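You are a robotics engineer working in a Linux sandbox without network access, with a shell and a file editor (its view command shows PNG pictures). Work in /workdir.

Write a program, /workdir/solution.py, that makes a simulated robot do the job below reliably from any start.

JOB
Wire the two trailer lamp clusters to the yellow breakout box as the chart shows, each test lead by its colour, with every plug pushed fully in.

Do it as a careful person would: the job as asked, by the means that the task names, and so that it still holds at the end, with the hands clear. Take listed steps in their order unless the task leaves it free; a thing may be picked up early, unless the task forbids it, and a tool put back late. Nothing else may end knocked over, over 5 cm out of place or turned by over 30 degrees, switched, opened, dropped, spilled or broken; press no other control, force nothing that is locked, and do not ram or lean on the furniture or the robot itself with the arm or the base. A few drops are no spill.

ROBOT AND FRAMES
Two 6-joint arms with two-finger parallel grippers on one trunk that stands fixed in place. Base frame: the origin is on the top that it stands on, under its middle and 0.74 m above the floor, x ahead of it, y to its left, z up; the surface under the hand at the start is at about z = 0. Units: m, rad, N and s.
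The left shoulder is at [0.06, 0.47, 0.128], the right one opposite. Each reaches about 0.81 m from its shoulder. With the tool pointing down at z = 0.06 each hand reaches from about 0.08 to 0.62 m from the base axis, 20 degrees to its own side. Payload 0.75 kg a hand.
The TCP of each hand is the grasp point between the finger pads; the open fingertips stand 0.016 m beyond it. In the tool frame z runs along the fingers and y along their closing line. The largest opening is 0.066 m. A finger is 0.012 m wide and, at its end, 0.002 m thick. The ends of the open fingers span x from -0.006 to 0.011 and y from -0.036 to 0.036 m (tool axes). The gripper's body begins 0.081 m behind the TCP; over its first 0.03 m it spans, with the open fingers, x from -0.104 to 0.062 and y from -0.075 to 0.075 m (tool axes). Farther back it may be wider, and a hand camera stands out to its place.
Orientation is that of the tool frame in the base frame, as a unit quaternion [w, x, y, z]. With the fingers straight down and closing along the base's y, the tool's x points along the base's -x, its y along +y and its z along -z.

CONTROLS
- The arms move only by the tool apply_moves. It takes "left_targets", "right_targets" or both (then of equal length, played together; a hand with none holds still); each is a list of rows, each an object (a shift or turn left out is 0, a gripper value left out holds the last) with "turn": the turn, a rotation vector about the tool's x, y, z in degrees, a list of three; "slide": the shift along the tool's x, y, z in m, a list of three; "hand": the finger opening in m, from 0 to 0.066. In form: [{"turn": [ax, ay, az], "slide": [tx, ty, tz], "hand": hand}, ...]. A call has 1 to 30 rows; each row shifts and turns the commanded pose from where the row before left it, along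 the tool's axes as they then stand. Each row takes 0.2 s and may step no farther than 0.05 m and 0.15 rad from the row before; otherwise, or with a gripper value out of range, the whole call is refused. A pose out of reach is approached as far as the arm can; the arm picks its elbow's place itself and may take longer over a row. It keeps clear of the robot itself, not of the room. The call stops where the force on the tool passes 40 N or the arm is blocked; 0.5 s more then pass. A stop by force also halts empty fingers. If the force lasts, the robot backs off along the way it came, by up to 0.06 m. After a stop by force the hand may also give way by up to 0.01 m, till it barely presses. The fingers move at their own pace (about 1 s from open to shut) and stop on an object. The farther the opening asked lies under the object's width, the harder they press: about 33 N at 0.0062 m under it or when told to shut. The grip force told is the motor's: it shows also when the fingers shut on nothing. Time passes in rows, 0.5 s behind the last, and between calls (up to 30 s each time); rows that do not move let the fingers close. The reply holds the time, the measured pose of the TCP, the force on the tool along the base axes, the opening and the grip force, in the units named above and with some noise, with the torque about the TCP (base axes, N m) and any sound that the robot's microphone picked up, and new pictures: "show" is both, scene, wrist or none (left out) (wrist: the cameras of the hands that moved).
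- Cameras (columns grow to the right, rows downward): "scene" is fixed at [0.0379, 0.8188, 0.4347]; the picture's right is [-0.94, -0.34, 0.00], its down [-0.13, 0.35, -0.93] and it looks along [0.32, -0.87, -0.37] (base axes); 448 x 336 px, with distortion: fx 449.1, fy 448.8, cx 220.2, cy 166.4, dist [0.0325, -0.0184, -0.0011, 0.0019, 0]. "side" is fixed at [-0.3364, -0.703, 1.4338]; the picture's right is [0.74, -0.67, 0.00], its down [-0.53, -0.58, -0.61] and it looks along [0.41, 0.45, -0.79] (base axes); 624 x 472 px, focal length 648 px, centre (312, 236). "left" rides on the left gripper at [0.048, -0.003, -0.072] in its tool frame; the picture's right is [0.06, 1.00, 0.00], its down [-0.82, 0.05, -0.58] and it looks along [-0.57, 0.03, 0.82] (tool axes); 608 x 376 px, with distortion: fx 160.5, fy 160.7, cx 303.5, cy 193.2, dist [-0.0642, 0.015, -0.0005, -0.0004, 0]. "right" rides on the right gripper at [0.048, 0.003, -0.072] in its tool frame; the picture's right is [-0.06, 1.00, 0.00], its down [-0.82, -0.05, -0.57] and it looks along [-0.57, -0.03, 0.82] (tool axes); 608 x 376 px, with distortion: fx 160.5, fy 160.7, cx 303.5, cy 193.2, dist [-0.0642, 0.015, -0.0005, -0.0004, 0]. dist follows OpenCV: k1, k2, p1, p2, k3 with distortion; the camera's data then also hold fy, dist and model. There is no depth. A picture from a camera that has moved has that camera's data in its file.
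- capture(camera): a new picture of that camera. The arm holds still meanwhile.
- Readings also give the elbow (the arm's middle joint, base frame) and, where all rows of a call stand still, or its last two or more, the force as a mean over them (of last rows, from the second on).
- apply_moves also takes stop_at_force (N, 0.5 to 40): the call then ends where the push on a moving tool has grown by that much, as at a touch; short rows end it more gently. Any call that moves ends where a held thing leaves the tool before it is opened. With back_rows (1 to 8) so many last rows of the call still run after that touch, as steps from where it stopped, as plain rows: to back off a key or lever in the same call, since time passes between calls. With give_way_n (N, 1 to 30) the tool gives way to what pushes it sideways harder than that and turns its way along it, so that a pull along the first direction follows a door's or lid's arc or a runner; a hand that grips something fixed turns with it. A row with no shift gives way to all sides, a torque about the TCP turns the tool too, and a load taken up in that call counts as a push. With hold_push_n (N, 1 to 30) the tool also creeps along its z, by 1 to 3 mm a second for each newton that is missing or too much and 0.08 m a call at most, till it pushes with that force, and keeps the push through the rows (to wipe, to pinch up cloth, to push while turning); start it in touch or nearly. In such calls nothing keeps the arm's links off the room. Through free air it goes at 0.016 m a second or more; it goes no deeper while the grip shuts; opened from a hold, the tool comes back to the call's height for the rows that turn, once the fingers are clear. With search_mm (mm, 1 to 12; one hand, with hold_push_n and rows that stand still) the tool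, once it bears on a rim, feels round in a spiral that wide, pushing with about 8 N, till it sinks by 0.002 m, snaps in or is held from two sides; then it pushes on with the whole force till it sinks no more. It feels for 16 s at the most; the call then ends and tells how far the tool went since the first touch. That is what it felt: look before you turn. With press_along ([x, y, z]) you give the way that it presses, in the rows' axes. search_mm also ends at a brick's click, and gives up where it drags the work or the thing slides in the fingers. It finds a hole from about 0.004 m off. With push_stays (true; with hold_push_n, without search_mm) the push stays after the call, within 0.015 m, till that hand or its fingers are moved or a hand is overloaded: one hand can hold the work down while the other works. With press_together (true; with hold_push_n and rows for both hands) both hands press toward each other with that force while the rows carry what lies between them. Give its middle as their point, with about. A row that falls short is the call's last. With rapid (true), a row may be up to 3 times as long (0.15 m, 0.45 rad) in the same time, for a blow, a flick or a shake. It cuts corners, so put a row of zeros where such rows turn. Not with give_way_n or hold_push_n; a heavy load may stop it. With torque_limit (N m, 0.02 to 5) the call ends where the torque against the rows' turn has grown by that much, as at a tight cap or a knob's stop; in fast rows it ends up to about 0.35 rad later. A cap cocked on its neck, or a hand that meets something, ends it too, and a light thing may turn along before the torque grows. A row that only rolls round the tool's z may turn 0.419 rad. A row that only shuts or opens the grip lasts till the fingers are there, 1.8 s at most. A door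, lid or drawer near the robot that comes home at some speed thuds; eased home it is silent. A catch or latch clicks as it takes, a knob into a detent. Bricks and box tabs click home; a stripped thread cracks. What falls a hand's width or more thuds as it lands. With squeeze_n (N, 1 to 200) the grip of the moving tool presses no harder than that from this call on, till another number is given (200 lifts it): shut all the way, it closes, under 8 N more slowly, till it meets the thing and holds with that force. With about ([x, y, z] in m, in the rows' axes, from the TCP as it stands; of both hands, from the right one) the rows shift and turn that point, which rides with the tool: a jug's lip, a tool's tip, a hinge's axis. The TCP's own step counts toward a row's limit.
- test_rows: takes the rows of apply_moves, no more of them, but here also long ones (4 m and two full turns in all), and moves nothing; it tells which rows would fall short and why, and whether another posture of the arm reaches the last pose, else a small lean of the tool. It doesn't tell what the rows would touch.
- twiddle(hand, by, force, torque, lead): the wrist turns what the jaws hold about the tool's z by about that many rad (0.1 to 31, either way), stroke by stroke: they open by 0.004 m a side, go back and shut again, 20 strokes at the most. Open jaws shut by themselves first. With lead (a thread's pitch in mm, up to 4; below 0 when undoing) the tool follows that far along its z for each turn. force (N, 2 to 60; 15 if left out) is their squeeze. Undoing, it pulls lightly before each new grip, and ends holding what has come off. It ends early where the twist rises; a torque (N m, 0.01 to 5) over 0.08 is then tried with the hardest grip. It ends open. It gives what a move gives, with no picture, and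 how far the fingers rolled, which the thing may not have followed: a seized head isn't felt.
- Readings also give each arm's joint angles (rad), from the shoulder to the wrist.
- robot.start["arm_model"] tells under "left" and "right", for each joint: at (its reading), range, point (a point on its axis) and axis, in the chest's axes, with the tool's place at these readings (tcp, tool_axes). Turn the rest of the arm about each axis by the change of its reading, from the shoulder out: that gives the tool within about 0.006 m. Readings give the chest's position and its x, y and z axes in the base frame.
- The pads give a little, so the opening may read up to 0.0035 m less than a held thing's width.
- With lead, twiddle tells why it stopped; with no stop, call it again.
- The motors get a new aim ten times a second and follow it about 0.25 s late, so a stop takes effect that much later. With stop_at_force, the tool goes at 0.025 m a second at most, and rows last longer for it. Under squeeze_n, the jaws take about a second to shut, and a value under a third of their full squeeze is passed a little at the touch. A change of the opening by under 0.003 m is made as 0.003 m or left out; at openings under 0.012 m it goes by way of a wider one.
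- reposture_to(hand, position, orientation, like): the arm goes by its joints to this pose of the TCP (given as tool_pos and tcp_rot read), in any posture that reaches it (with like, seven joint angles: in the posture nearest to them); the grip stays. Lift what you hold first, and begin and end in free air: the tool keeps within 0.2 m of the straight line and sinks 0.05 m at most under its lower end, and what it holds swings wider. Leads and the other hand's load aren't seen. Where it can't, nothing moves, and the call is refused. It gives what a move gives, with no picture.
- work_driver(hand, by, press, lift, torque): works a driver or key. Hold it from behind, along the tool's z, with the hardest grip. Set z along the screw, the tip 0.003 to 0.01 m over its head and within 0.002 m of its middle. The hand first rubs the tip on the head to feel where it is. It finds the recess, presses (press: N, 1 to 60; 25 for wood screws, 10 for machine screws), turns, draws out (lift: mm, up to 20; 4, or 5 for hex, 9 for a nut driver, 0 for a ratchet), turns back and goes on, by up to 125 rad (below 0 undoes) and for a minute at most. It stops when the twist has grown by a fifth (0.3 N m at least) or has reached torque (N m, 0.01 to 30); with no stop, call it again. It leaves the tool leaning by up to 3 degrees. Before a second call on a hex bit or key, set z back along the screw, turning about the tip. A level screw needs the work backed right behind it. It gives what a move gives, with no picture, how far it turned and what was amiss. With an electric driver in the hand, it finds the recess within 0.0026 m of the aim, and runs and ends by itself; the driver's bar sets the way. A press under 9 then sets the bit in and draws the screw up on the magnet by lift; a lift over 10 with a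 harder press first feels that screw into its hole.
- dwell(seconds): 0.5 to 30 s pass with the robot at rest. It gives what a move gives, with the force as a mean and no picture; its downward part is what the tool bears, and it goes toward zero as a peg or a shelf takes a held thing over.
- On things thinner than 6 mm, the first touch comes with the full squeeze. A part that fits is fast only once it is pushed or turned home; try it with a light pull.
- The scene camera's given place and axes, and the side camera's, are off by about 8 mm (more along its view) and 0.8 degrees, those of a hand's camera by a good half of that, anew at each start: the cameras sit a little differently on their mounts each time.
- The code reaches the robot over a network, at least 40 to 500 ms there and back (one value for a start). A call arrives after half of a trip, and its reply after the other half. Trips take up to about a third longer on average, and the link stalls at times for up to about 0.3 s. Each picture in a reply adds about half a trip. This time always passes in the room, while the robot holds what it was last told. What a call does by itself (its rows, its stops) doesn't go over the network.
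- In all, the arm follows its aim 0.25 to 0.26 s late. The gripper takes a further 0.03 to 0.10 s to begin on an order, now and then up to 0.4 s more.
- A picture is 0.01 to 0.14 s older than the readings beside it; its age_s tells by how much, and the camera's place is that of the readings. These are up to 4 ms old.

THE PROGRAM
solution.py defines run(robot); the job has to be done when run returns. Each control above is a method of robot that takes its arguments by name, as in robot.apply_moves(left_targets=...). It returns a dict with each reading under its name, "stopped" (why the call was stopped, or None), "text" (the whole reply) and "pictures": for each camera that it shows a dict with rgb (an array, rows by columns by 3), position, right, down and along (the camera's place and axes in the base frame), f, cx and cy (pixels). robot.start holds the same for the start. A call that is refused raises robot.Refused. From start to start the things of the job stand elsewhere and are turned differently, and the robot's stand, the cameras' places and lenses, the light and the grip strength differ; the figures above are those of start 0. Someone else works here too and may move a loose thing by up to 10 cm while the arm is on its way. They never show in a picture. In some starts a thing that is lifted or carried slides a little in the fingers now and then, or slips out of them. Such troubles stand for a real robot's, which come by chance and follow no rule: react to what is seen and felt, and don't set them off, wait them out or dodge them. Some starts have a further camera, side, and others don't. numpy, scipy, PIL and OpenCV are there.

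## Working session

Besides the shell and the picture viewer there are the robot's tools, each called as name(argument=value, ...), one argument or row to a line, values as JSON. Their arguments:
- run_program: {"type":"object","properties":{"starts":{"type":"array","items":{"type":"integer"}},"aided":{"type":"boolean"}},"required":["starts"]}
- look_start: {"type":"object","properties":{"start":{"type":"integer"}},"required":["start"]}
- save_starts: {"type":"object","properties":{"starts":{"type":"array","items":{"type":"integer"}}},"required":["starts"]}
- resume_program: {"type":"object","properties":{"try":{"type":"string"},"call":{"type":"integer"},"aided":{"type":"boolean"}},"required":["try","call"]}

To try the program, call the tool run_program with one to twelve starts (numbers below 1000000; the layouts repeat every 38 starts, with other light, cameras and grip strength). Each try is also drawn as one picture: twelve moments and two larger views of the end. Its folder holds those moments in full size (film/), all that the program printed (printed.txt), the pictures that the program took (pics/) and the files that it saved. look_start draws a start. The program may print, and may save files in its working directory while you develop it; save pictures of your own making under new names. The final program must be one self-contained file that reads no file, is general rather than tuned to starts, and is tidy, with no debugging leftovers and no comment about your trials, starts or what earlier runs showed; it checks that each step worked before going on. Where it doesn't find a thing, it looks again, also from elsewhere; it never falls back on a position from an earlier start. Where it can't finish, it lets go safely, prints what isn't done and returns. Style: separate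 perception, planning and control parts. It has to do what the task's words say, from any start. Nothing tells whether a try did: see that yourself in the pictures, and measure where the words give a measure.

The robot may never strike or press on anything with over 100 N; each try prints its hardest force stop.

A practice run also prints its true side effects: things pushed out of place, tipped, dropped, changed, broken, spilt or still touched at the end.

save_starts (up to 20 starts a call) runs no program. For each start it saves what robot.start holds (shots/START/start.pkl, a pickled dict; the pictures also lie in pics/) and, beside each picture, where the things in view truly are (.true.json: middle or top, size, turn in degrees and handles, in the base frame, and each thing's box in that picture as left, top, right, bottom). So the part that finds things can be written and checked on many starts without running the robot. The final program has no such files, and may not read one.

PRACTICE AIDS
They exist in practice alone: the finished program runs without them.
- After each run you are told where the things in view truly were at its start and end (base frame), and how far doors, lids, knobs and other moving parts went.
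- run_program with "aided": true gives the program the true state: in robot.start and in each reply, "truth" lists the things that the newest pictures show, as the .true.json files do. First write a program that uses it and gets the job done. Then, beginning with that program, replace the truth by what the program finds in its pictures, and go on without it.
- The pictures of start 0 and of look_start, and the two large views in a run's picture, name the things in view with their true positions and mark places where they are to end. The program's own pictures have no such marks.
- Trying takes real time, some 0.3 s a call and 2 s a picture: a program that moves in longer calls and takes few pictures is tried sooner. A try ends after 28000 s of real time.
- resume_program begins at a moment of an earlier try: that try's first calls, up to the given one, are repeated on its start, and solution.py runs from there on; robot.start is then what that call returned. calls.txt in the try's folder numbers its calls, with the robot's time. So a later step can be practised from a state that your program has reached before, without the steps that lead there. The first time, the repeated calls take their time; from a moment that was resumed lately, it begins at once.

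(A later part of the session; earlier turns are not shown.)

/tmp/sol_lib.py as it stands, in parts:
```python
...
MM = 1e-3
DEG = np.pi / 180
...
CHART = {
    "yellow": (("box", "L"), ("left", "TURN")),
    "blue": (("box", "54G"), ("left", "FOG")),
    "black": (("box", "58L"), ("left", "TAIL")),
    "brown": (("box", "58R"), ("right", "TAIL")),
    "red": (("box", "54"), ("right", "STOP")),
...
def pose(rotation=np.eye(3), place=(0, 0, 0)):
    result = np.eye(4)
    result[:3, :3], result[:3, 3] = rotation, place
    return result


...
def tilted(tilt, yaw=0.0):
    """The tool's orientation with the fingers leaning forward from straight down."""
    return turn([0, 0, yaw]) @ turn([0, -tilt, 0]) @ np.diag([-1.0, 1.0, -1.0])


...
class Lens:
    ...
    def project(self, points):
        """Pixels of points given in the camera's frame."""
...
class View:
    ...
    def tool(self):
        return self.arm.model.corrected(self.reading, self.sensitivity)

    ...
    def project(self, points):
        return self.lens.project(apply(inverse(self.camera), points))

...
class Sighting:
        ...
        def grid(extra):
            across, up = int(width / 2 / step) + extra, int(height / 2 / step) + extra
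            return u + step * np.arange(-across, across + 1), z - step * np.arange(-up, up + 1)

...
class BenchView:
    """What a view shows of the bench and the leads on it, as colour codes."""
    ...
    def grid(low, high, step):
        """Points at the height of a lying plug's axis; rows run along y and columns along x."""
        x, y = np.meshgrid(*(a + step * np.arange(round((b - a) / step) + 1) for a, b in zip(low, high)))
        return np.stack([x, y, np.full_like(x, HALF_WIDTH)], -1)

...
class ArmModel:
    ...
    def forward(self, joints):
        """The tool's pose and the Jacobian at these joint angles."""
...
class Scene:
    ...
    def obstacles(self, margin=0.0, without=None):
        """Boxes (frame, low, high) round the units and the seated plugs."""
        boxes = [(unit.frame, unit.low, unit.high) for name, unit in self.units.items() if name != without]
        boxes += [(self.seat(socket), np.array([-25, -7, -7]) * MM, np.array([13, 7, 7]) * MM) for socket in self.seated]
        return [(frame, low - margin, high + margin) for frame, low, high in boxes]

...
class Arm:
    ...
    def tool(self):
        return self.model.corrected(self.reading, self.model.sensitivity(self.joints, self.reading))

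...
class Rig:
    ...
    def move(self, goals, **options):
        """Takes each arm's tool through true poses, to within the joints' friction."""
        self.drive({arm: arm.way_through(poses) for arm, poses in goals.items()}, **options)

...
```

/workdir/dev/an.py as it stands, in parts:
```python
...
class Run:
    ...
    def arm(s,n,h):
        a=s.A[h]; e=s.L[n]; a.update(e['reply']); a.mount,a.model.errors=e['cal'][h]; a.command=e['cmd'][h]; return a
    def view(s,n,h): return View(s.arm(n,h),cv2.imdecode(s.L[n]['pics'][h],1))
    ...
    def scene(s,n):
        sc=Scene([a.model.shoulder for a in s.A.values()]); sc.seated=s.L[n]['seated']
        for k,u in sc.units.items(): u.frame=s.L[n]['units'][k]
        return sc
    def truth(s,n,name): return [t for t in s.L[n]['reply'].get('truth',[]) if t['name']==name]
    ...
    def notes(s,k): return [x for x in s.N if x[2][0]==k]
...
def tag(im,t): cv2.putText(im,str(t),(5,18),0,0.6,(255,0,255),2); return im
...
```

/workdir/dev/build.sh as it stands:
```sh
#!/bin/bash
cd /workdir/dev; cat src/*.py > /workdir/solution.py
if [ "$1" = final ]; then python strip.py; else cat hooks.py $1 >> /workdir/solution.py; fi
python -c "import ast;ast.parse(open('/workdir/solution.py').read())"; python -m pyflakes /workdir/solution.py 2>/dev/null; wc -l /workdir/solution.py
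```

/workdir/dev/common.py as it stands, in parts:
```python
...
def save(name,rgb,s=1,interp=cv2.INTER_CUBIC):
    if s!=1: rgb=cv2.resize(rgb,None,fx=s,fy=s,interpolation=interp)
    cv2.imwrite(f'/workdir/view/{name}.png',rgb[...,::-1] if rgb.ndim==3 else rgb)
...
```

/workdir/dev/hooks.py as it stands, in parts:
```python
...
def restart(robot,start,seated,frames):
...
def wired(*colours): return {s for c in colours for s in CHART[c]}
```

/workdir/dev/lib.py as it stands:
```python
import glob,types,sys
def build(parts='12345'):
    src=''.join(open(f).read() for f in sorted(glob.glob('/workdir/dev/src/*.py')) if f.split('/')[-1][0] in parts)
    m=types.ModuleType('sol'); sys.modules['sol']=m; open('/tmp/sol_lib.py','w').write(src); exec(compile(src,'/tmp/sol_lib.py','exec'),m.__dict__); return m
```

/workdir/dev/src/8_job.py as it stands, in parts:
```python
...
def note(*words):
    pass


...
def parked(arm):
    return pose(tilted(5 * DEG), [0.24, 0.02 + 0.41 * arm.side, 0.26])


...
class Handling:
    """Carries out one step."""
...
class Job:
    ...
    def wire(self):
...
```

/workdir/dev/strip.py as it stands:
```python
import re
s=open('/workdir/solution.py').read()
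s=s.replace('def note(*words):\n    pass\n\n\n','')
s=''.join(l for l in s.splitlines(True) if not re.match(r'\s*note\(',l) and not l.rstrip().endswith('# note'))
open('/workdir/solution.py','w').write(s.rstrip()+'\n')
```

```bash
cd /workdir/dev; cat > d4.py <<'E'
from an import *
R=Run('051_start1020'); o=[]
LUT=np.uint8([(128,128,128),(255,255,255),(0,0,0),(0,0,255),(0,200,0),(255,220,0),(140,70,20),(255,0,0)])
for n in (19,20,21,23):
  for h in ('right',):
    v=R.view(n,h); b=BenchView(v,R.scene(n).obstacles(3*MM)); x,y=np.round(v.project(np.array([0.262,-0.059,0.007]))).astype(int)
    c=lambda im:cv2.resize(im[y-30:y+30,x-40:x+40][::-1,::-1],None,fx=4,fy=4,interpolation=cv2.INTER_NEAREST)
    o+=[tag(c(v.rgb),n),c(LUT[b.codes])]
    p=(v.image[y-1:y+2,x-1:x+2].reshape(-1,3).mean(0)+8)/(b.bench_colour+8); l=np.log(p); print(n,b.bench_colour,v.image[y,x],'%.2f %.2f %.2f'%(l[0]-l[1],l[2]-l[1],l[1]))
save('a',grid(o,4)); print(R.truth(20,'red plug'))
E
python d4.py
```

```text
Traceback (most recent call last):
  File "/workdir/dev/d4.py", line 8, in <module>
    o+=[tag(c(v.rgb),n),c(LUT[b.codes])]
            ~^^^^^^^
  File "/workdir/dev/d4.py", line 7, in <lambda>
    c=lambda im:cv2.resize(im[y-30:y+30,x-40:x+40][::-1,::-1],None,fx=4,fy=4,interpolation=cv2.INTER_NEAREST)
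                ~~~~~~~~~~^^^^^^^^^^^^^^^^^^^^^^^^^^^^^^^^^^^^^^^^^^^^^^^^^^^^^^^^^^^^^^^^^^^^^^^^^^^^^^^^^^^
cv2.error: OpenCV(4.12.0) /io/opencv/modules/imgproc/src/resize.cpp:4208: error: (-215:Assertion failed) !ssize.empty() in function 'resize'
```

View /workdir/view/a.png

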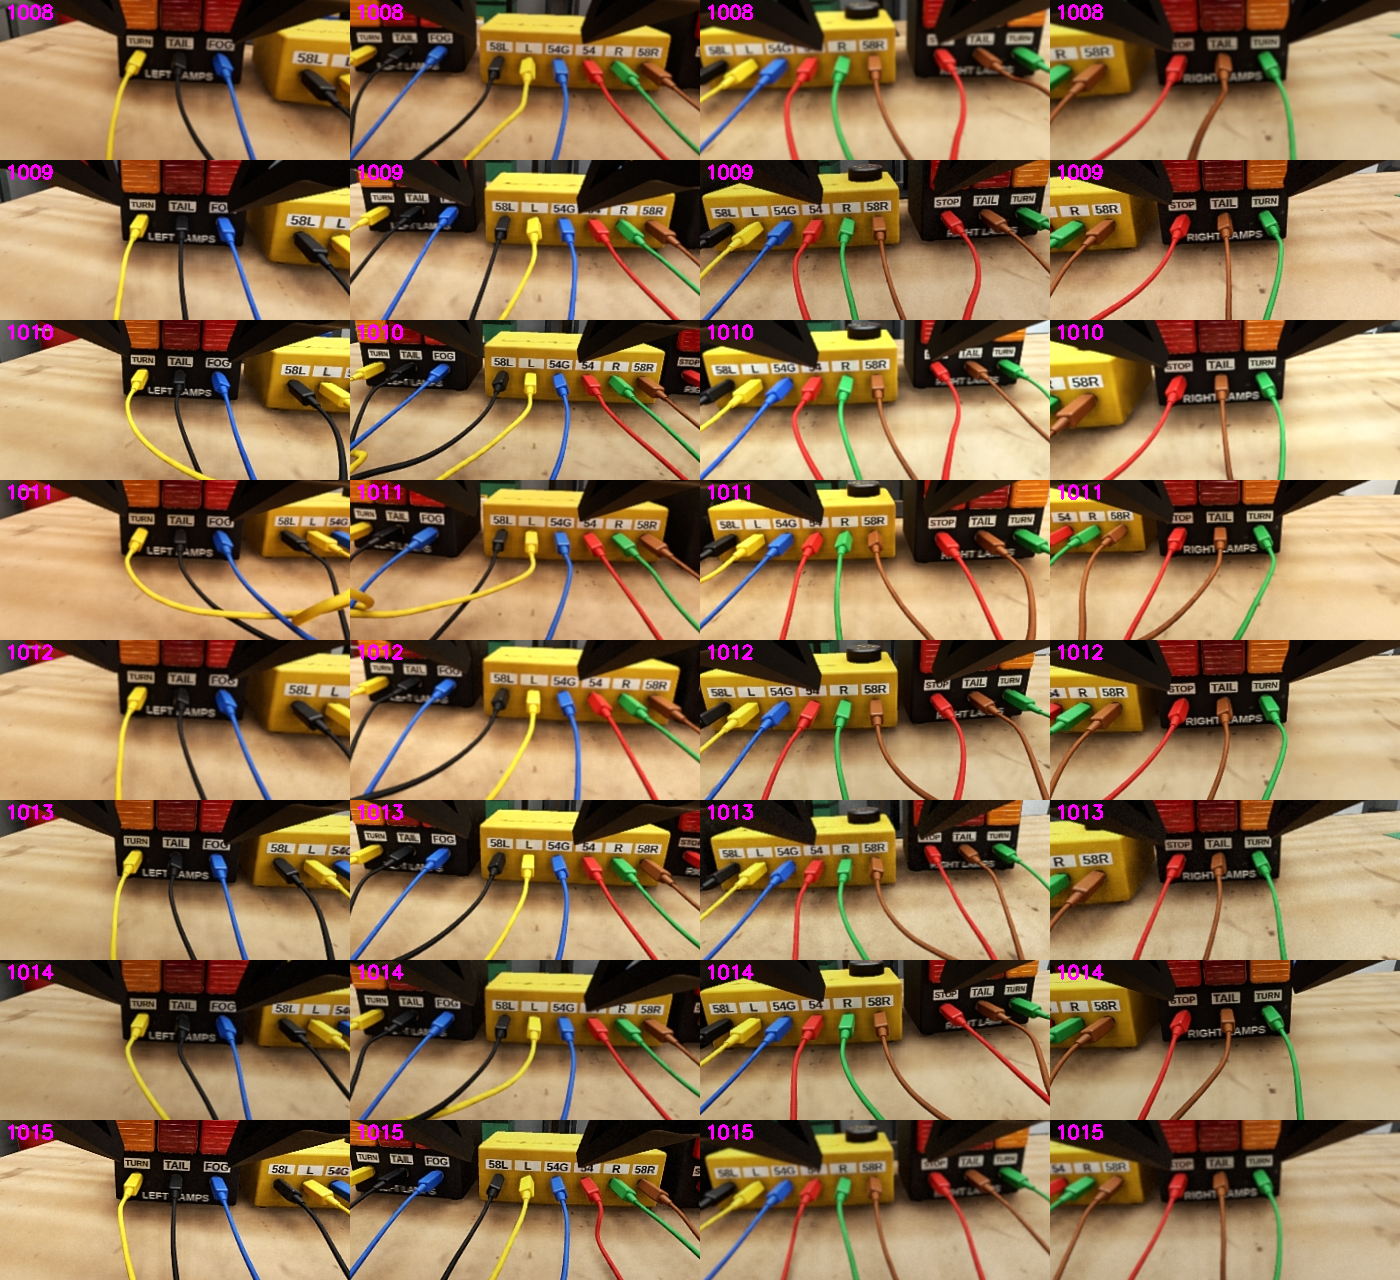

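```bash
cd /workdir/dev; rm -f ../view/a.png; sed -i 's/im\[y-30:y+30,x-40:x+40\]/cv2.getRectSubPix(im,(80,60),(float(x)-0.5,float(y)-0.5))/; s/for n in (19,20,21,23)/for n in (19,20,21,22,23,24)/; s/v.image\[y,x\],/x,y,/' d4.py; python d4.py 2>&1 | cut -c1-300
```

```text
19 [229.3 194.3 150.2] 224 20 0.13 -0.20 -0.63
20 [217.  184.3 143.6] 285 126 -0.12 -0.27 -0.25
21 [251.4 216.  171.1] 322 180 0.38 -0.19 -0.57
22 [214.5 182.2 139.5] 362 84 0.31 -0.16 -0.62
23 [211.9 177.3 135.6] 222 92 0.51 -0.05 -0.82
24 [232.7 198.9 155.9] 274 215 0.34 -0.19 -0.49
[{'name': 'red plug', 'centre': [0.262, -0.059, 0.007], 'size': [0.013, 0.013, 0.052], 'yaw': 65.0, 'tilt': 90, 'foot_top_z': [0.0, 0.013]}, {'name': 'red plug', 'centre': [0.387, 0.133, 0.036], 'size': [0.013, 0.013, 0.052], 'yaw': -90.0, 'tilt': 90, 'foot_top_z': [0.027, 0.044]}]
```

View /workdir/view/a.png

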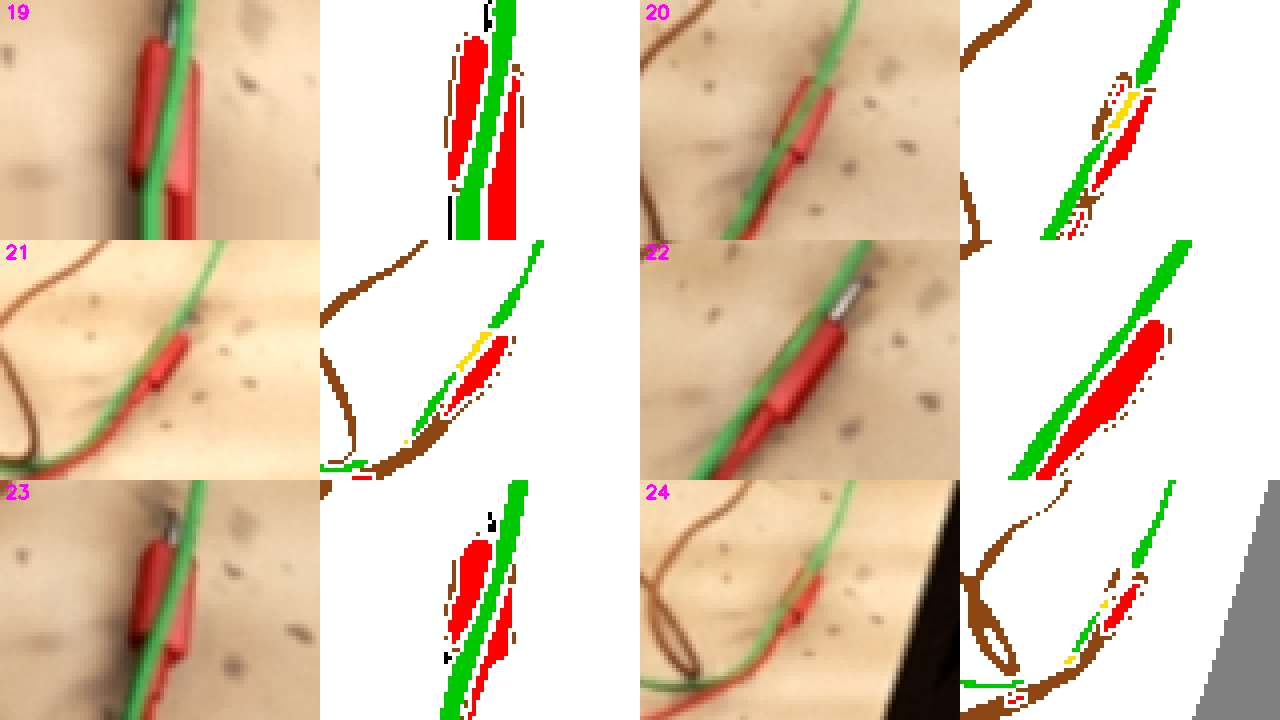

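```bash
cd /workdir/runs/048_start1018; grep -v apply_moves calls.txt | tr '\n' ';'; echo; awk 'NR>=690 && NR<=900 {printf "%s:%.1f ", $1,$2-p} {p=$2}' calls.txt; echo; sed -n '690p;760p;800p;900p' calls.txt
```

```text
1 1.6 s reposture_to;2 3.5 s reposture_to;43 126.4 s dwell;221 470.8 s dwell;358 708.8 s dwell;493 935.4 s dwell;740 1324.1 s dwell;1028 1764.1 s reposture_to;1317 2285.1 s dwell;
690:1.8 691:1.8 692:1.7 693:1.8 694:1.8 695:1.8 696:1.8 697:1.8 698:1.8 699:1.8 700:1.8 701:1.9 702:1.8 703:1.9 704:1.0 705:1.6 706:1.0 707:0.9 708:0.9 709:1.0 710:0.9 711:3.0 712:3.5 713:5.5 714:1.9 715:1.0 716:0.9 717:1.0 718:1.3 719:1.2 720:0.9 721:1.0 722:1.3 723:1.1 724:1.1 725:0.9 726:1.0 727:1.2 728:1.1 729:1.2 730:0.9 731:1.0 732:0.9 733:1.0 734:0.9 735:1.0 736:0.9 737:1.0 738:0.9 739:4.6 740:12.7 741:4.6 742:4.6 743:1.2 744:0.9 745:1.1 746:1.0 747:1.0 748:0.9 749:1.2 750:1.1 751:1.4 752:1.8 753:1.5 754:1.2 755:1.0 756:1.0 757:0.9 758:1.0 759:1.1 760:1.0 761:1.0 762:1.0 763:1.0 764:0.9 765:1.8 766:1.9 767:1.8 768:1.8 769:1.7 770:1.8 771:1.8 772:1.7 773:1.8 774:1.8 775:1.8 776:1.7 777:1.8 778:1.8 779:1.8 780:1.8 781:1.7 782:1.2 783:2.0 784:1.0 785:0.9 786:1.0 787:0.9 788:1.0 789:1.0 790:2.6 791:3.5 792:3.6 793:2.2 794:1.0 795:1.0 796:0.9 797:1.2 798:1.0 799:0.9 800:0.9 801:1.2 802:1.0 803:0.9 804:1.8 805:1.7 806:1.5 807:1.4 808:1.1 809:1.0 810:0.9 811:1.2 812:0.9 813:1.0 814:1.0 815:0.9 816:1.0 817:0.9 818:1.0 819:1.0 820:1.7 821:1.8 822:1.8 823:1.8 824:1.9 825:1.8 826:1.8 827:1.7 828:1.8 829:1.9 830:1.8 831:1.7 832:1.8 833:1.0 834:1.5 835:1.0 836:0.9 837:1.0 838:1.0 839:0.9 840:2.7 841:3.1 842:4.3 843:2.2 844:0.9 845:1.0 846:1.0 847:1.7 848:1.0 849:0.9 850:1.0 851:1.1 852:1.3 853:1.4 854:1.3 855:1.2 856:1.1 857:1.0 858:0.9 859:3.2 860:1.0 861:1.2 862:1.5 863:1.0 864:0.9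 865:1.0 866:1.0 867:0.9 868:1.0 869:3.0 870:3.3 871:5.1 872:1.7 873:0.9 874:1.0 875:1.0 876:1.8 877:0.9 878:1.0 879:0.9 880:1.7 881:1.1 882:1.3 883:1.1 884:1.2 885:1.1 886:1.0 887:1.0 888:2.7 889:1.0 890:1.0 891:2.0 892:1.0 893:1.0 894:1.0 895:0.9 896:1.0 897:0.9 898:3.0 899:3.5 900:5.4 
690 1237.4 s apply_moves
760 1353.6 s apply_moves
800 1415.6 s apply_moves
900 1563.9 s apply_moves
```

```bash
cd /workdir/dev; cat > x_snag.py <<'E'
_SHOTS=False
_lift=Handling.lift_clear
def _lift2(s):
    rig=s.rig; other=[a for a in rig.arms if a is not s.arm][0]; y=s.arm.tool[1,3]
    rig.move({other:[pose(tilted(55*DEG,60*DEG*s.arm.side),[0.24,y-0.22*s.arm.side,0.15])]})
    drive=rig.drive
    def d2(c,**kw):
        drive(c,**kw)
        if s.arm in c:
            rig.robot.capture(camera=other.name); note('stage',s.arm.tool[:3,3],s.arm.force,[(t[0],t[1]) for t in truth(*CHART) if abs(t[1][2]-36)>1])
    glide=rig.glide
    def g2(*a):
        rig.drive=drive; rig.glide=glide; rig.move({other:[parked(other)]}); glide(*a)
    rig.drive=d2; rig.glide=g2
    try: _lift(s)
    finally: rig.drive=drive; rig.glide=glide; rig.move({other:[parked(other)]})
Handling.lift_clear=_lift2
MOST_STEPS=5
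def _run(robot):
    job=restart(robot,1018,wired('yellow','blue','green','black','red'),[(0.452,0.256,0),(0.449,0.05,0),(0.449,-0.155,0)])
    job.wire()
E
grep calibrated ../runs/038_start30/notes.txt; ./build.sh x_snag.py
```

```text
14 t42 calibrated 198 189 ((0.45,0.261,5),(0.45,0.0549,0.556),(0.453,-0.15,0.683))
2061 /workdir/solution.py
```

```bash
cd /workdir/dev; sed -i 's/\[(0.452,0.256,0),(0.449,0.05,0),(0.449,-0.155,0)\]/[(0.45,0.258,5),(0.45,0.052,0),(0.45,-0.153,0)]/' x_snag.py; ./build.sh x_snag.py
```

```text
2061 /workdir/solution.py
```

resume_program(
  try="048_start1018",
  call=839,
  aided=true,
)

```text
start 1018: the program ran to its end; ended at 1883 s after 251 calls; force stops 0; side effects: none; picture: runs/052_start1018/film.png
truly, at the start (base frame, m): yellow test lead middle [0.245, 0.136, 0.003]; yellow plug middle [0.356, 0.13, 0.007], turned -109.0 degrees; yellow plug middle [0.361, 0.08, 0.007], turned -105.0 degrees; blue test lead middle [0.213, -0.038, 0.004]; blue plug middle [0.329, -0.071, 0.007], turned -111.0 degrees; blue plug middle [0.307, -0.114, 0.007], turned -115.0 degrees; black test lead middle [0.203, 0.228, 0.017]; black plug middle [0.286, 0.308, 0.007], turned -78.0 degrees; black plug middle [0.316, 0.269, 0.007], turned 15.0 degrees; brown test lead middle [0.262, 0.198, 0.003]; brown plug middle [0.389, 0.221, 0.007], turned -91.0 degrees; brown plug middle [0.371, 0.174, 0.007], turned -91.0 degrees; red test lead middle [0.235, -0.19, 0.003]; red plug middle [0.351, -0.155, 0.007], turned -85.0 degrees; red plug middle [0.356, -0.205, 0.007], turned -85.0 degrees; green test lead middle [0.274, -0.02, 0.003]
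truly, at the end (base frame, m): yellow test lead middle [0.331, 0.203, 0.015]; yellow plug middle [0.434, 0.301, 0.036], turned -85.0 degrees; yellow plug middle [0.441, 0.104, 0.036], turned -92.0 degrees; blue test lead middle [0.329, 0.14, 0.016]; blue plug middle [0.441, 0.21, 0.036], turned -85.0 degrees; blue plug middle [0.44, 0.07, 0.036], turned -92.0 degrees; black test lead middle [0.382, 0.172, 0.073]; black plug middle [0.437, 0.256, 0.036], turned -86.0 degrees; black plug middle [0.442, 0.138, 0.036], turned -92.0 degrees; brown test lead middle [0.267, -0.028, 0.014]; brown plug middle [0.437, -0.032, 0.036], turned -91.0 degrees; brown plug middle [0.255, -0.119, 0.007], turned -95.0 degrees; red test lead middle [0.325, -0.029, 0.018]; red plug middle [0.439, 0.036, 0.036], turned -91.0 degrees; red plug middle [0.437, -0.109, 0.036], turned -90.0 degrees; green test lead middle [0.331, -0.1, 0.017]
Trying anew: a cord is caught.
Trying anew: a cord is caught.
Trying anew: a cord is caught.
seated 11 steps 5 pushes 1 mishaps 3 calls 251 t 1882.7 cpu 61
```

```bash
cd /workdir/dev; ls -la ../runs/052_start1018; grep -v -E "stage| aim | push " ../runs/052_start1018/notes.txt | cut -c1-170 | head -50; cat > d5.py <<'E'
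from an import *
R=Run(sys.argv[1])
np.set_printoptions(precision=1,suppress=True,linewidth=220,formatter={'float':lambda x:'%5.1f'%x})
last=None
for x in R.notes('stage'):
    n=x[0]-1; e=R.L[n]; h='left'; a=R.arm(n,h); r=e['reply']; J=a.model.forward(a.joints)[1]
    tau=J.T@np.r_[r[h+'_force'],r[h+'_torque']]
    dq=a.joints-last if last is not None else 0*a.joints; last=a.joints
    print(n,a.tool[:3,3]*100,'F',np.array(a.force),'tau',tau,'dq',dq/DEG,'lev',J[2,1:4]*100,[(t[0],t[1][2]) for t in x[2][3] if t[0]!='bro'][:2])
E
python d5.py 052_start1018
```

```text
total 36144
drwxr-xr-x   4 agent agent     4096 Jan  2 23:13 .
drwxr-xr-x 158 agent agent     4096 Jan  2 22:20 ..
-rw-r--r--   1 agent agent    26516 Jan  1  1970 calls.txt
drwxr-xr-x   2 agent agent     4096 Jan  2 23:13 film
-rw-r--r--   1 agent agent  1660511 Jan  1  1970 film.png
-rw-r--r--   1 agent agent 35175267 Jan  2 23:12 log2.pkl
-rw-r--r--   1 agent agent     4520 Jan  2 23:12 notes.txt
drwxr-xr-x   2 agent agent    12288 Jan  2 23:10 pics
-rw-r--r--   1 agent agent      156 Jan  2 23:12 printed.txt
-rw-r--r--   1 agent agent   104636 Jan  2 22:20 solution.py
10 t1480 mount left 0.949
10 t1480 mount right 0.949
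18 t1521 calibrated 124 ((0.449,0.26,5.03),(0.453,0.0565,-1.19),(0.452,-0.152,0.521))
20 t1533 plugs 2 ((bro,39,23,38,0.782),(bro,42,19,33,0.664))
20 t1533 STEP brown left (box,58R) (0.386,0.23) 38 (30,0,0) (0,24) 2.6 0.0366 (0.244,0.0565)
21 t1538 hover (0.69,(2,0.5),-2)
21 t1538 shaft (0.147,0.269,0.267,0.264)
28 t1546 down 0 (0.746,2.29,-1.16)
30 t1548 grip 12.3
37 t1556 snag (2.32,-9.72,22,-33,-45.7,-35.8) (8.1,-10.6,-16) (0.383,0.238,0.0852)
38 t1559 aside None
48 t1571 MISHAP a cord is caught
54 t1590 plugs 6 ((bro,38,23,27,0.827),(bro,42,19,13,0.598))
54 t1590 STEP brown left (box,58R) (0.418,0.187) 13 (38,0,0) (0,24) 3.66 0.0897 (0.244,0.0565)
55 t1598 hover (0.51,(1,1.5),6)
55 t1598 shaft (0.167,0.0801,0.0656,0.0692)
62 t1607 down 26 (0.638,-0.381,0.341)
64 t1609 grip 1.8
73 t1618 snag (0.758,-2.18,21.9,-25.5,-43.8,-6.75) (9.5,-15.3,-14.7) (0.387,0.177,0.119)
74 t1622 aside None
84 t1633 MISHAP a cord is caught
90 t1652 plugs 6 ((bro,40,25,31,0.771))
90 t1652 STEP brown left (box,58R) (0.404,0.249) 31 (38,0,0) (0,24) 3.87 0 (0.244,0.0565)
91 t1657 hover (0.9,(-1.5,-0.5),0)
91 t1657 shaft (0,0.0702,0.0722,0.0706)
98 t1666 down 0 (0.424,-0.0831,-0.0986)
100 t1668 grip 11.9
113 t1680 snag (3.84,4.65,30.7,-52.4,-65.6,18) (1.4,-5.2,-22.1) (0.385,0.24,0.206)
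114 t1684 aside None
125 t1697 MISHAP a cord is caught
127 t1704 plugs 2 ((bro,39,24,9,0.851),(bro,39,20,72,0.69))
127 t1704 STEP brown left (box,58R) (0.391,0.24) 9 (15,0,0) (to,(0.289,0.0565)) 9.08 0.00418 (0.229,-0.0735)
128 t1710 hover (0.982,(0.5,0.5),1)
128 t1710 shaft (0,0.0608,0.0656,0.0692)
135 t1720 down 0 (0.256,-0.732,1.26)
137 t1722 grip 11.9
166 t1745 aloft (0.391,0.237,0.521) (0.94,3.2,9.08,-20.2,-12.6,1.02) (-4.4,6.2,-9)
170 t1771 touch (0.267,-0.0826,0.441)
171 t1775 landed (0.146,-0.0738,0.334)
193 t1802 plugs 2 ((bro,29,5,3,0.818),(bro,25,-11,35,0.807))
193 t1802 STEP brown right (box,58R) (0.289,0.052) 3 (30,0,0) (-0,-24) -20 0.00209 False
194 t1806 hover (1.02,(-1.5,2.5),-1)
194 t1806 shaft (0,0.0608,0.0656,0.0692)
201 t1816 down 0 (-0.618,1.99,-0.672)
203 t1818 grip 11.9
210 t1824 hold 11.9 (1.97,0.183,1.3)
212 t1828 locate 5 (-0.221,-0.109,0.16) 0.0238
216 t1832 near (0.00351,0.949,0.00458) (-22.1,1.57,-1.06)
223 t1839 depth 0.506 0
32 [ 36.8  22.4   4.1] F [  0.9   1.8  -7.2] tau [ -0.6   2.7   1.8   0.2  -0.2  -0.0] dq [  0.0   0.0   0.0  -0.0   0.0   0.0] lev [-38.2 -23.1  -7.8] []
34 [ 38.0  23.2   6.6] F [  8.6 -10.5  -9.3] tau [  1.0   2.8  -2.1  -0.1  -2.4   0.1] dq [  1.9  -7.2  10.3 -18.2  -8.7   0.9] lev [-37.8 -26.2  -9.5] []
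36 [ 38.6  24.0   8.8] F [  8.1 -10.6 -16.0] tau [  1.2   5.7   0.4   0.5  -2.5   0.1] dq [ -0.2  -6.8  11.9 -25.0  -8.5   6.9] lev [-37.4 -29.2  -9.4] [('yel', 42.0), ('blu', 41.0)]
66 [ 37.0  17.3   4.0] F [  6.4  -3.6  -6.4] tau [ -0.7   1.9  -0.8  -0.3  -1.3   0.0] dq [  5.2  16.8 -23.0  31.1  12.5  -8.6] lev [-41.2 -24.8  -9.3] []
68 [ 37.7  17.4   7.0] F [  6.3 -11.9  -4.7] tau [  1.6   1.3  -3.0  -0.5  -2.2   0.1] dq [  1.0  -5.4   5.9 -12.1  -3.8   1.7] lev [-41.2 -27.3 -10.3] []
70 [ 38.7  17.7   9.6] F [  6.1 -12.3  -6.8] tau [  1.9   2.5  -2.2  -0.4  -2.1   0.1] dq [ -0.4  -4.8   6.2 -14.7  -4.5   3.9] lev [-41.6 -30.0 -10.6] []
72 [ 38.9  17.8  12.3] F [  9.5 -15.3 -14.7] tau [  2.3   5.8  -1.0  -0.1  -3.8   0.1] dq [  2.5  -0.6   2.8 -12.9   7.2  11.0] lev [-40.8 -29.5 -11.9] []
102 [ 37.3  23.6   3.8] F [  0.1   2.2  -6.8] tau [ -0.5   2.5   2.0   0.5  -0.2  -0.1] dq [ -8.4   7.0  -8.2  40.5   2.5 -10.7] lev [-37.1 -22.4  -8.9] []
104 [ 38.5  24.0   7.7] F [  5.6 -11.4  -4.0] tau [  2.1   0.9  -3.1  -0.5  -2.1   0.1] dq [  0.4  -9.3  10.3 -19.3  -9.0   0.5] lev [-37.5 -27.3  -9.8] []
106 [ 39.0  24.6  11.9] F [  6.7  -9.6  -3.8] tau [  1.8   1.3  -2.5  -0.6  -1.9   0.1] dq [ -0.1  -7.8   9.0 -22.6  -2.8   8.8] lev [-37.2 -31.1 -10.2] []
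108 [ 39.0  24.6  15.2] F [  5.4  -8.3  -6.3] tau [  1.6   2.6  -0.7  -0.3  -2.1   0.0] dq [  3.0  -0.7   2.4 -11.4   9.7   9.6] lev [-36.4 -30.6 -11.3] []
110 [ 38.8  24.8  19.5] F [  1.3  -1.8  -9.7] tau [  0.4   3.7   2.7   1.2  -1.9   0.1] dq [  1.4  -3.0   0.5  -5.3   6.7   0.0] lev [-35.7 -31.6 -12.4] []
112 [ 38.6  24.1  20.9] F [  1.4  -5.2 -22.1] tau [  1.6   8.6   6.2   2.4  -4.2   0.0] dq [  0.9  -1.1  -1.1  -0.1   0.6  -3.2] lev [-36.0 -32.4 -12.9] []
139 [ 37.7  24.2   4.7] F [ -0.4   0.8  -7.5] tau [ -0.1   2.7   2.1   0.1   0.1  -0.1] dq [-18.8  15.9 -22.7  89.6 -12.6 -69.0] lev [-38.8 -27.1  -3.2] []
141 [ 38.6  23.9   8.4] F [  8.4  -8.5  -3.5] tau [  0.8   0.8  -3.0  -0.5  -1.8   0.1] dq [  8.9  -7.9  12.3 -40.0 -10.2  34.2] lev [-38.5 -30.7  -8.1] []
143 [ 39.0  23.9  11.6] F [  7.9  -8.5  -4.0] tau [  1.1   1.3  -2.3  -0.6  -1.6   0.1] dq [  5.4  -1.8   7.4 -32.1   6.4  28.0] lev [-37.6 -30.7 -10.2] []
145 [ 38.9  23.9  15.2] F [  6.0  -9.5  -3.0] tau [  1.8   1.4  -2.2  -0.8  -1.7   0.1] dq [  3.2  -1.0   2.8 -12.0  10.4  10.5] lev [-36.5 -30.2 -11.4] []
147 [ 38.9  24.1  19.4] F [  1.0   0.6  -7.9] tau [ -0.3   2.9   2.5   1.2  -1.3   0.1] dq [  0.9  -2.5   0.0  -5.1   6.5  -0.1] lev [-36.2 -31.2 -12.5] []
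149 [ 38.9  24.2  22.4] F [  0.5   1.2  -6.5] tau [ -0.4   2.4   2.4   1.1  -1.0   0.1] dq [  0.1  -3.2  -1.1  -0.9   0.8  -3.3] lev [-36.2 -32.9 -13.4] []
151 [ 39.0  24.1  25.3] F [ -0.1   0.1  -6.3] tau [  0.1   2.3   2.2   1.1  -1.0   0.1] dq [  0.1  -2.0  -1.7  -1.2   1.5  -2.6] lev [-36.3 -34.0 -14.2] []
153 [ 39.0  23.8  29.2] F [ -1.0   0.0  -6.8] tau [  0.2   2.4   2.6   0.9  -0.6  -0.0] dq [ -0.7  -5.2  -3.1   1.7  -4.6  -8.5] lev [-36.8 -37.3 -15.0] []
155 [ 39.3  23.9  33.1] F [  0.2  -3.0  -4.5] tau [  0.7   2.2   1.5   0.6  -0.6   0.0] dq [ -1.5  -4.2  -4.3   3.3  -5.2  -8.4] lev [-37.3 -40.1 -15.3] []
157 [ 39.3  23.7  36.8] F [ -1.5  -1.0  -6.7] tau [  0.5   2.5   2.8   0.9  -0.3  -0.1] dq [ -0.6  -2.8  -4.8   4.4  -3.8  -9.1] lev [-37.7 -41.9 -15.3] []
159 [ 39.3  23.8  40.6] F [ -1.1  -2.0  -6.9] tau [  0.6   2.9   3.0   0.9  -0.2  -0.1] dq [ -1.3  -2.1  -5.5   5.4  -3.9  -8.8] lev [-38.0 -43.4 -14.7] []
161 [ 39.6  23.5  44.1] F [ -2.1  -0.2  -6.3] tau [  0.3   2.1   2.8   0.8   0.3  -0.1] dq [ -1.4  -0.5  -6.5   7.3  -3.3 -10.4] lev [-38.7 -44.3 -13.9] []
163 [ 39.5  23.4  47.9] F [ -1.6  -1.5  -6.7] tau [  0.5   2.8   3.0   0.9   0.4  -0.0] dq [ -1.0   0.0  -7.3   8.3  -1.9 -11.0] lev [-39.0 -44.6 -12.8] []
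165 [ 39.1  23.7  52.1] F [ -4.4   6.2  -9.0] tau [ -0.9   0.5   3.3   0.6   1.6  -0.1] dq [ -1.1   0.3  -8.4   9.7  -0.5 -11.9] lev [-38.8 -44.3 -11.5] []
```

```bash
cd /workdir/dev; ls; wc -l src/*.py; cat build.sh; cat ed.py; cat src/1_base.py src/2_camera.py
```

```text
S.pkl
a1.py
a2.py
a3.py
a4.py
a5.py
an.py
b1.py
b10.py
b11.py
b12.py
b13.py
b14.py
b15.py
b16.py
b17.py
b18.py
b19.py
b2.py
b20.py
b21.py
b22.py
b23.py
b3.py
b30.py
b31.py
b32.py
b33.py
b34.py
b35.py
b36.py
b37.py
b38.py
b39.py
b4.py
b5.py
b6.py
b7.py
b8.py
b9.py
base.py
build.sh
c1.pkl
c1.py
c2.py
c3.py
c4.py
c5.py
c6.py
c7.py
c8.py
cam.py
codes.pkl
common.py
ctl.py
d1.py
d2.py
d3.py
d4.py
d5.py
e.py
e1.py
e10.py
e11.py
e2.py
e2h.py
e3.py
e4.py
e5.py
e6.py
e7.py
e8.py
e9.py
ed.py
ends.py
faces.py
final044.py
final047.py
fing.pkl
fing0.py
fing1.pkl
fing1.py
fing2.py
fit0.pkl
fit0.py
fit1.py
fit2.py
fr.pkl
h0.py
h1.py
h2.pkl
h2.py
h3.py
h4.pkl
h4.py
h5.py
hooks.py
k.py
k1.py
kin.py
lag.py
lagrows.pkl
lib.py
masks.pkl
mk.py
nn.sh
old015
old029
old033
old035
old038
old040
old042
old043
p0.py
p1.py
pv.py
s1.py
s2.py
s3.py
s4.py
s5.py
s6.py
s7.py
s8.py
s9.py
src
stiff.py
strip.py
t.py
t1.py
t2.py
t3.py
t4.py
t5.py
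t6.py
t7.py
t8.py
t9.py
v.py
v1.py
v2.py
v3.py
x1.py
x2.py
x3.py
x4.py
x5.py
x6.py
x7.py
x_red.py
x_shed.py
x_snag.py
xh.py
  102 src/1_base.py
  135 src/2_camera.py
  239 src/3_units.py
  280 src/4_plugs.py
  125 src/5_arm.py
  398 src/6_plan.py
  193 src/7_control.py
  508 src/8_job.py
 1980 total
#!/bin/bash
cd /workdir/dev; cat src/*.py > /workdir/solution.py
if [ "$1" = final ]; then python strip.py; else cat hooks.py $1 >> /workdir/solution.py; fi
python -c "import ast;ast.parse(open('/workdir/solution.py').read())"; python -m pyflakes /workdir/solution.py 2>/dev/null; wc -l /workdir/solution.py
def sub(f,a,b):
    f='/workdir/dev/src/'+f+'.py'; s=open(f).read(); assert s.count(a)==1,(f,s.count(a),a); open(f,'w').write(s.replace(a,b))
def span(f,start,end,new):
    f='/workdir/dev/src/'+f+'.py'; s=open(f).read(); assert s.count(start)==1,(f,start,s.count(start)); i=s.index(start); j=s.index(end,i+1) if end else len(s); open(f,'w').write(s[:i]+new+s[j:])
"""Wire two trailer lamp clusters to the yellow breakout box with six coloured test leads.

Parts: the job and its things, perception, planning, control, and the work itself.
Lengths are in metres unless multiplied by MM; poses are 4 x 4 matrices.
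"""
from contextlib import suppress
from dataclasses import dataclass, replace
from itertools import combinations, permutations, product

import cv2
import numpy as np
from scipy.optimize import least_squares
from scipy.spatial.transform import Rotation

MM = 1e-3
DEG = np.pi / 180

# ======================================================================================
# The job and its things
# ======================================================================================

# The wiring chart: each lead joins a socket of the box to a socket of a lamp cluster.
CHART = {
    "yellow": (("box", "L"), ("left", "TURN")),
    "blue": (("box", "54G"), ("left", "FOG")),
    "black": (("box", "58L"), ("left", "TAIL")),
    "brown": (("box", "58R"), ("right", "TAIL")),
    "red": (("box", "54"), ("right", "STOP")),
    "green": (("box", "R"), ("right", "TURN")),
}
COLOUR_OF = {socket: colour for colour, sockets in CHART.items() for socket in sockets}

# A plug's frame lies in the middle of its body, with x toward the pin and z up.
HALF_BODY = 13 * MM
HALF_WIDTH = 6.5 * MM
PIN = 14 * MM
PIN_TIP = np.array([HALF_BODY + PIN, 0, 0])

# A unit's frame lies on the bench under the middle of its face, with x into the face and z up.
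SOCKET_HEIGHT = 36 * MM

# Outline of one finger as the hand's camera sees it (tool frame, y from the pad outward).
FINGER = np.array([[-27.6, 7.7, -60], [0.2, 0, 16], [9.9, 0, 16], [9.9, 2.1, 16], [21.1, 26.2, -40]]) * MM
FINGER_HEEL = FINGER[2]
WIDE_OPEN = 66 * MM


def turn(vector):
    return cv2.Rodrigues(np.asarray(vector, float))[0]


def pose(rotation=np.eye(3), place=(0, 0, 0)):
    result = np.eye(4)
    result[:3, :3], result[:3, 3] = rotation, place
    return result


def flat(x, y, yaw=0.0, z=0.0):
    """The pose of a level thing."""
    return pose(turn([0, 0, yaw]), [x, y, z])


def inverse(frame):
    return pose(frame[:3, :3].T, -frame[:3, :3].T @ frame[:3, 3])


def apply(frame, points):
    return np.asarray(points) @ frame[:3, :3].T + frame[:3, 3]


def moved(frame, shift, spin=(0, 0, 0)):
    """A pose shifted along the base axes and turned about its own origin."""
    return pose(turn(spin) @ frame[:3, :3], frame[:3, 3] + shift)


def difference(frame, other):
    """The shift and the turn, along the base axes, that take the other pose to this one."""
    return np.r_[frame[:3, 3] - other[:3, 3], Rotation.from_matrix(frame[:3, :3] @ other[:3, :3].T).as_rotvec()]


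def heading(frame):
    return np.arctan2(frame[1, 0], frame[0, 0])


def wrap(angle):
    return (angle + np.pi) % (2 * np.pi) - np.pi


def tilted(tilt, yaw=0.0):
    """The tool's orientation with the fingers leaning forward from straight down."""
    return turn([0, 0, yaw]) @ turn([0, -tilt, 0]) @ np.diag([-1.0, 1.0, -1.0])


def corners(low, high):
    return np.stack(np.meshgrid(*zip(low, high)), -1).reshape(-1, 3)


def patch(xs, ys, z):
    """A level grid of points, given in mm; rows run along y and columns along x."""
    return np.stack(np.meshgrid(xs, ys, [z]), -1)[:, :, 0] * MM


# ======================================================================================
# Perception: cameras
# ======================================================================================


def sample(image, pixels, mode=cv2.INTER_LINEAR):
    pixels = np.asarray(pixels, np.float32)
    return cv2.remap(image, pixels[..., 0], pixels[..., 1], mode)


def fill_hull(image, pixels, value):
    hull = cv2.convexHull(np.clip(pixels, -5000, 5000).astype(np.float32))
    cv2.fillConvexPoly(image, np.round(hull * 16).astype(np.int32), value, shift=4)


class Lens:
    def __init__(self, picture):
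        self.focal = np.array([picture["f"], picture.get("fy", picture["f"])])
        self.centre = np.array([picture["cx"], picture["cy"]])
        self.distortion = np.array(picture.get("dist", np.zeros(5)), float)
        self.shape = picture["rgb"].shape[:2]

    def project(self, points):
        """Pixels of points given in the camera's frame."""
        depth = np.maximum(points[..., 2], MM)
        x, y = points[..., 0] / depth, points[..., 1] / depth
        k1, k2, p1, p2, k3 = self.distortion
        r2 = np.minimum(x * x + y * y, 9)
        gain = 1 + r2 * (k1 + r2 * (k2 + r2 * k3))
        bent = [x * gain + 2 * p1 * x * y + p2 * (r2 + 2 * x * x), y * gain + p1 * (r2 + 2 * y * y) + 2 * p2 * x * y]
        return np.stack(bent, -1) * self.focal + self.centre


def finger_points(mount, side, opening):
    """One finger's outline in the camera's frame."""
    return apply(inverse(mount), (FINGER + [0, opening / 2, 0]) * [1, side, 1])


def finger_edges(lens, mount, opening):
    """Pixels along the edges of both fingers, with the outward normal at each."""
    pixels, normals = [], []
    for side in (1, -1):
        outline = finger_points(mount, side, opening)
        for a, b, span in ((0, 1, (0.05, 0.93, 16)), (1, 2, (0.3, 0.7, 4)), (3, 4, (0.08, 0.75, 14))):
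            edge = outline[b] - outline[a]
            points = outline[a] + np.linspace(*span)[:, None] * edge
            along = lens.project(points + 0.01 * edge) - lens.project(points)
            pixels.append(lens.project(points))
            normals.append(side * along[:, ::-1] * [1, -1] / np.linalg.norm(along, axis=1)[:, None])
    return np.vstack(pixels), np.vstack(normals)


def fit_mount(lens, nominal, shots):
    """The camera's true pose on the hand, from pictures (opening, rgb) of the fingers over the bare bench.

    Also returns the share of the fingers' outline that agrees with it."""
    shots = [(opening, rgb.max(2).astype(np.float32)) for opening, rgb in shots]

    def mount(x):
        return nominal @ pose(turn(x[3:]), x[:3])

    def contrast(x):
        pixels, normals = finger_edges(lens, mount(x), shots[0][0])
        outside, inside = sample(shots[0][1], np.stack([pixels + 3 * normals, pixels - 3 * normals]))
        return np.mean(outside - inside)

    def seen_edges(opening, grey, x, reach):
        pixels, normals = finger_edges(lens, mount(x), opening)
        steps = np.arange(-reach, reach + 0.01, 0.25)
        profile = sample(grey, pixels[:, None] + normals[:, None] * steps[:, None])
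        dark, light = np.median(profile[:, :4], 1)[:, None], np.median(profile[:, -4:], 1)[:, None]
        lit = np.clip((profile - dark) / (light - dark + 1e-3), 0, 1).sum(1) * 0.25
        return opening, pixels + normals * (reach + 0.125 - lit)[:, None], (light - dark)[:, 0] > 60

    def misfit(x, edges):
        parts = [x / 0.01]
        for opening, seen, clear in edges:
            pixels, normals = finger_edges(lens, mount(x), opening)
            parts.append(((seen - pixels) * normals).sum(1)[clear] / 0.3)
        return np.concatenate(parts)

    grid = np.mgrid[-12:13:2, -12:13:2, -25:26:5].reshape(3, -1).T * MM
    x = max(np.c_[grid, 0 * grid], key=contrast)
    for reach in (7, 5, 3.5):
        edges = [seen_edges(opening, grey, x, reach) for opening, grey in shots]
        fit = least_squares(misfit, x, x_scale=0.01, loss="cauchy", args=(edges,))
        x = fit.x
    return mount(x), np.sum(abs(fit.fun[6:]) < 2) / sum(len(seen) for _, seen, _ in edges)


def clear_of_fingers(lens, mount, opening):
    """A mask of the pixels that the gripper does not hide."""
    mask = np.ones(lens.shape, np.uint8)
    for side in (1, -1):
        root, toe, heel, rim, back = finger_points(mount, side, opening)
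        inner = lens.project(np.vstack([np.linspace(root, toe, 8), heel]))
        outer = lens.project(np.linspace(rim, rim + 0.85 * (back - rim), 8))
        knee = outer[-1]
        out, up = np.sign(knee[0] - inner[-1, 0]), np.sign(inner[0, 1] - inner[-1, 1])
        far_side, far_top = lens.centre + [400 * out, 300 * up]
        beyond = [knee + [30 * out, -8 * up], [far_side, knee[1] - 20 * up], [far_side, far_top], [inner[0, 0], far_top]]
        cv2.fillPoly(mask, [np.round(np.vstack([inner, outer, beyond]) * 16).astype(np.int32)], 0, shift=4)
    return cv2.erode(mask, np.ones((3, 3)))


class View:
    """A picture of a hand's camera, with the state of the arm that took it."""

    def __init__(self, arm, rgb):
        self.arm, self.lens, self.rgb = arm, arm.lens, rgb
        self.image = rgb.astype(np.float32)
        self.reading, self.opening = arm.reading, arm.opening
        self.sensitivity = arm.model.sensitivity(arm.joints, arm.reading)
        self.clear = clear_of_fingers(arm.lens, arm.mount, arm.opening)

    @property
    def tool(self):
        return self.arm.model.corrected(self.reading, self.sensitivity)

    @property
    def camera(self):
        return self.tool @ self.arm.mount

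    def project(self, points):
        return self.lens.project(apply(inverse(self.camera), points))

    def hide(self, mask, frame, low, high):
        """Clears the part of a mask that a box, given in its own frame, covers."""
        points = np.stack(np.meshgrid(*np.linspace(low, high, 5).T), -1).reshape(-1, 3)
        points = apply(inverse(self.camera) @ frame, points)
        points = points[points[:, 2] > 0.3 * np.linalg.norm(points, axis=1)]
        if len(points) > 2:
            fill_hull(mask, self.lens.project(points), 0)
```

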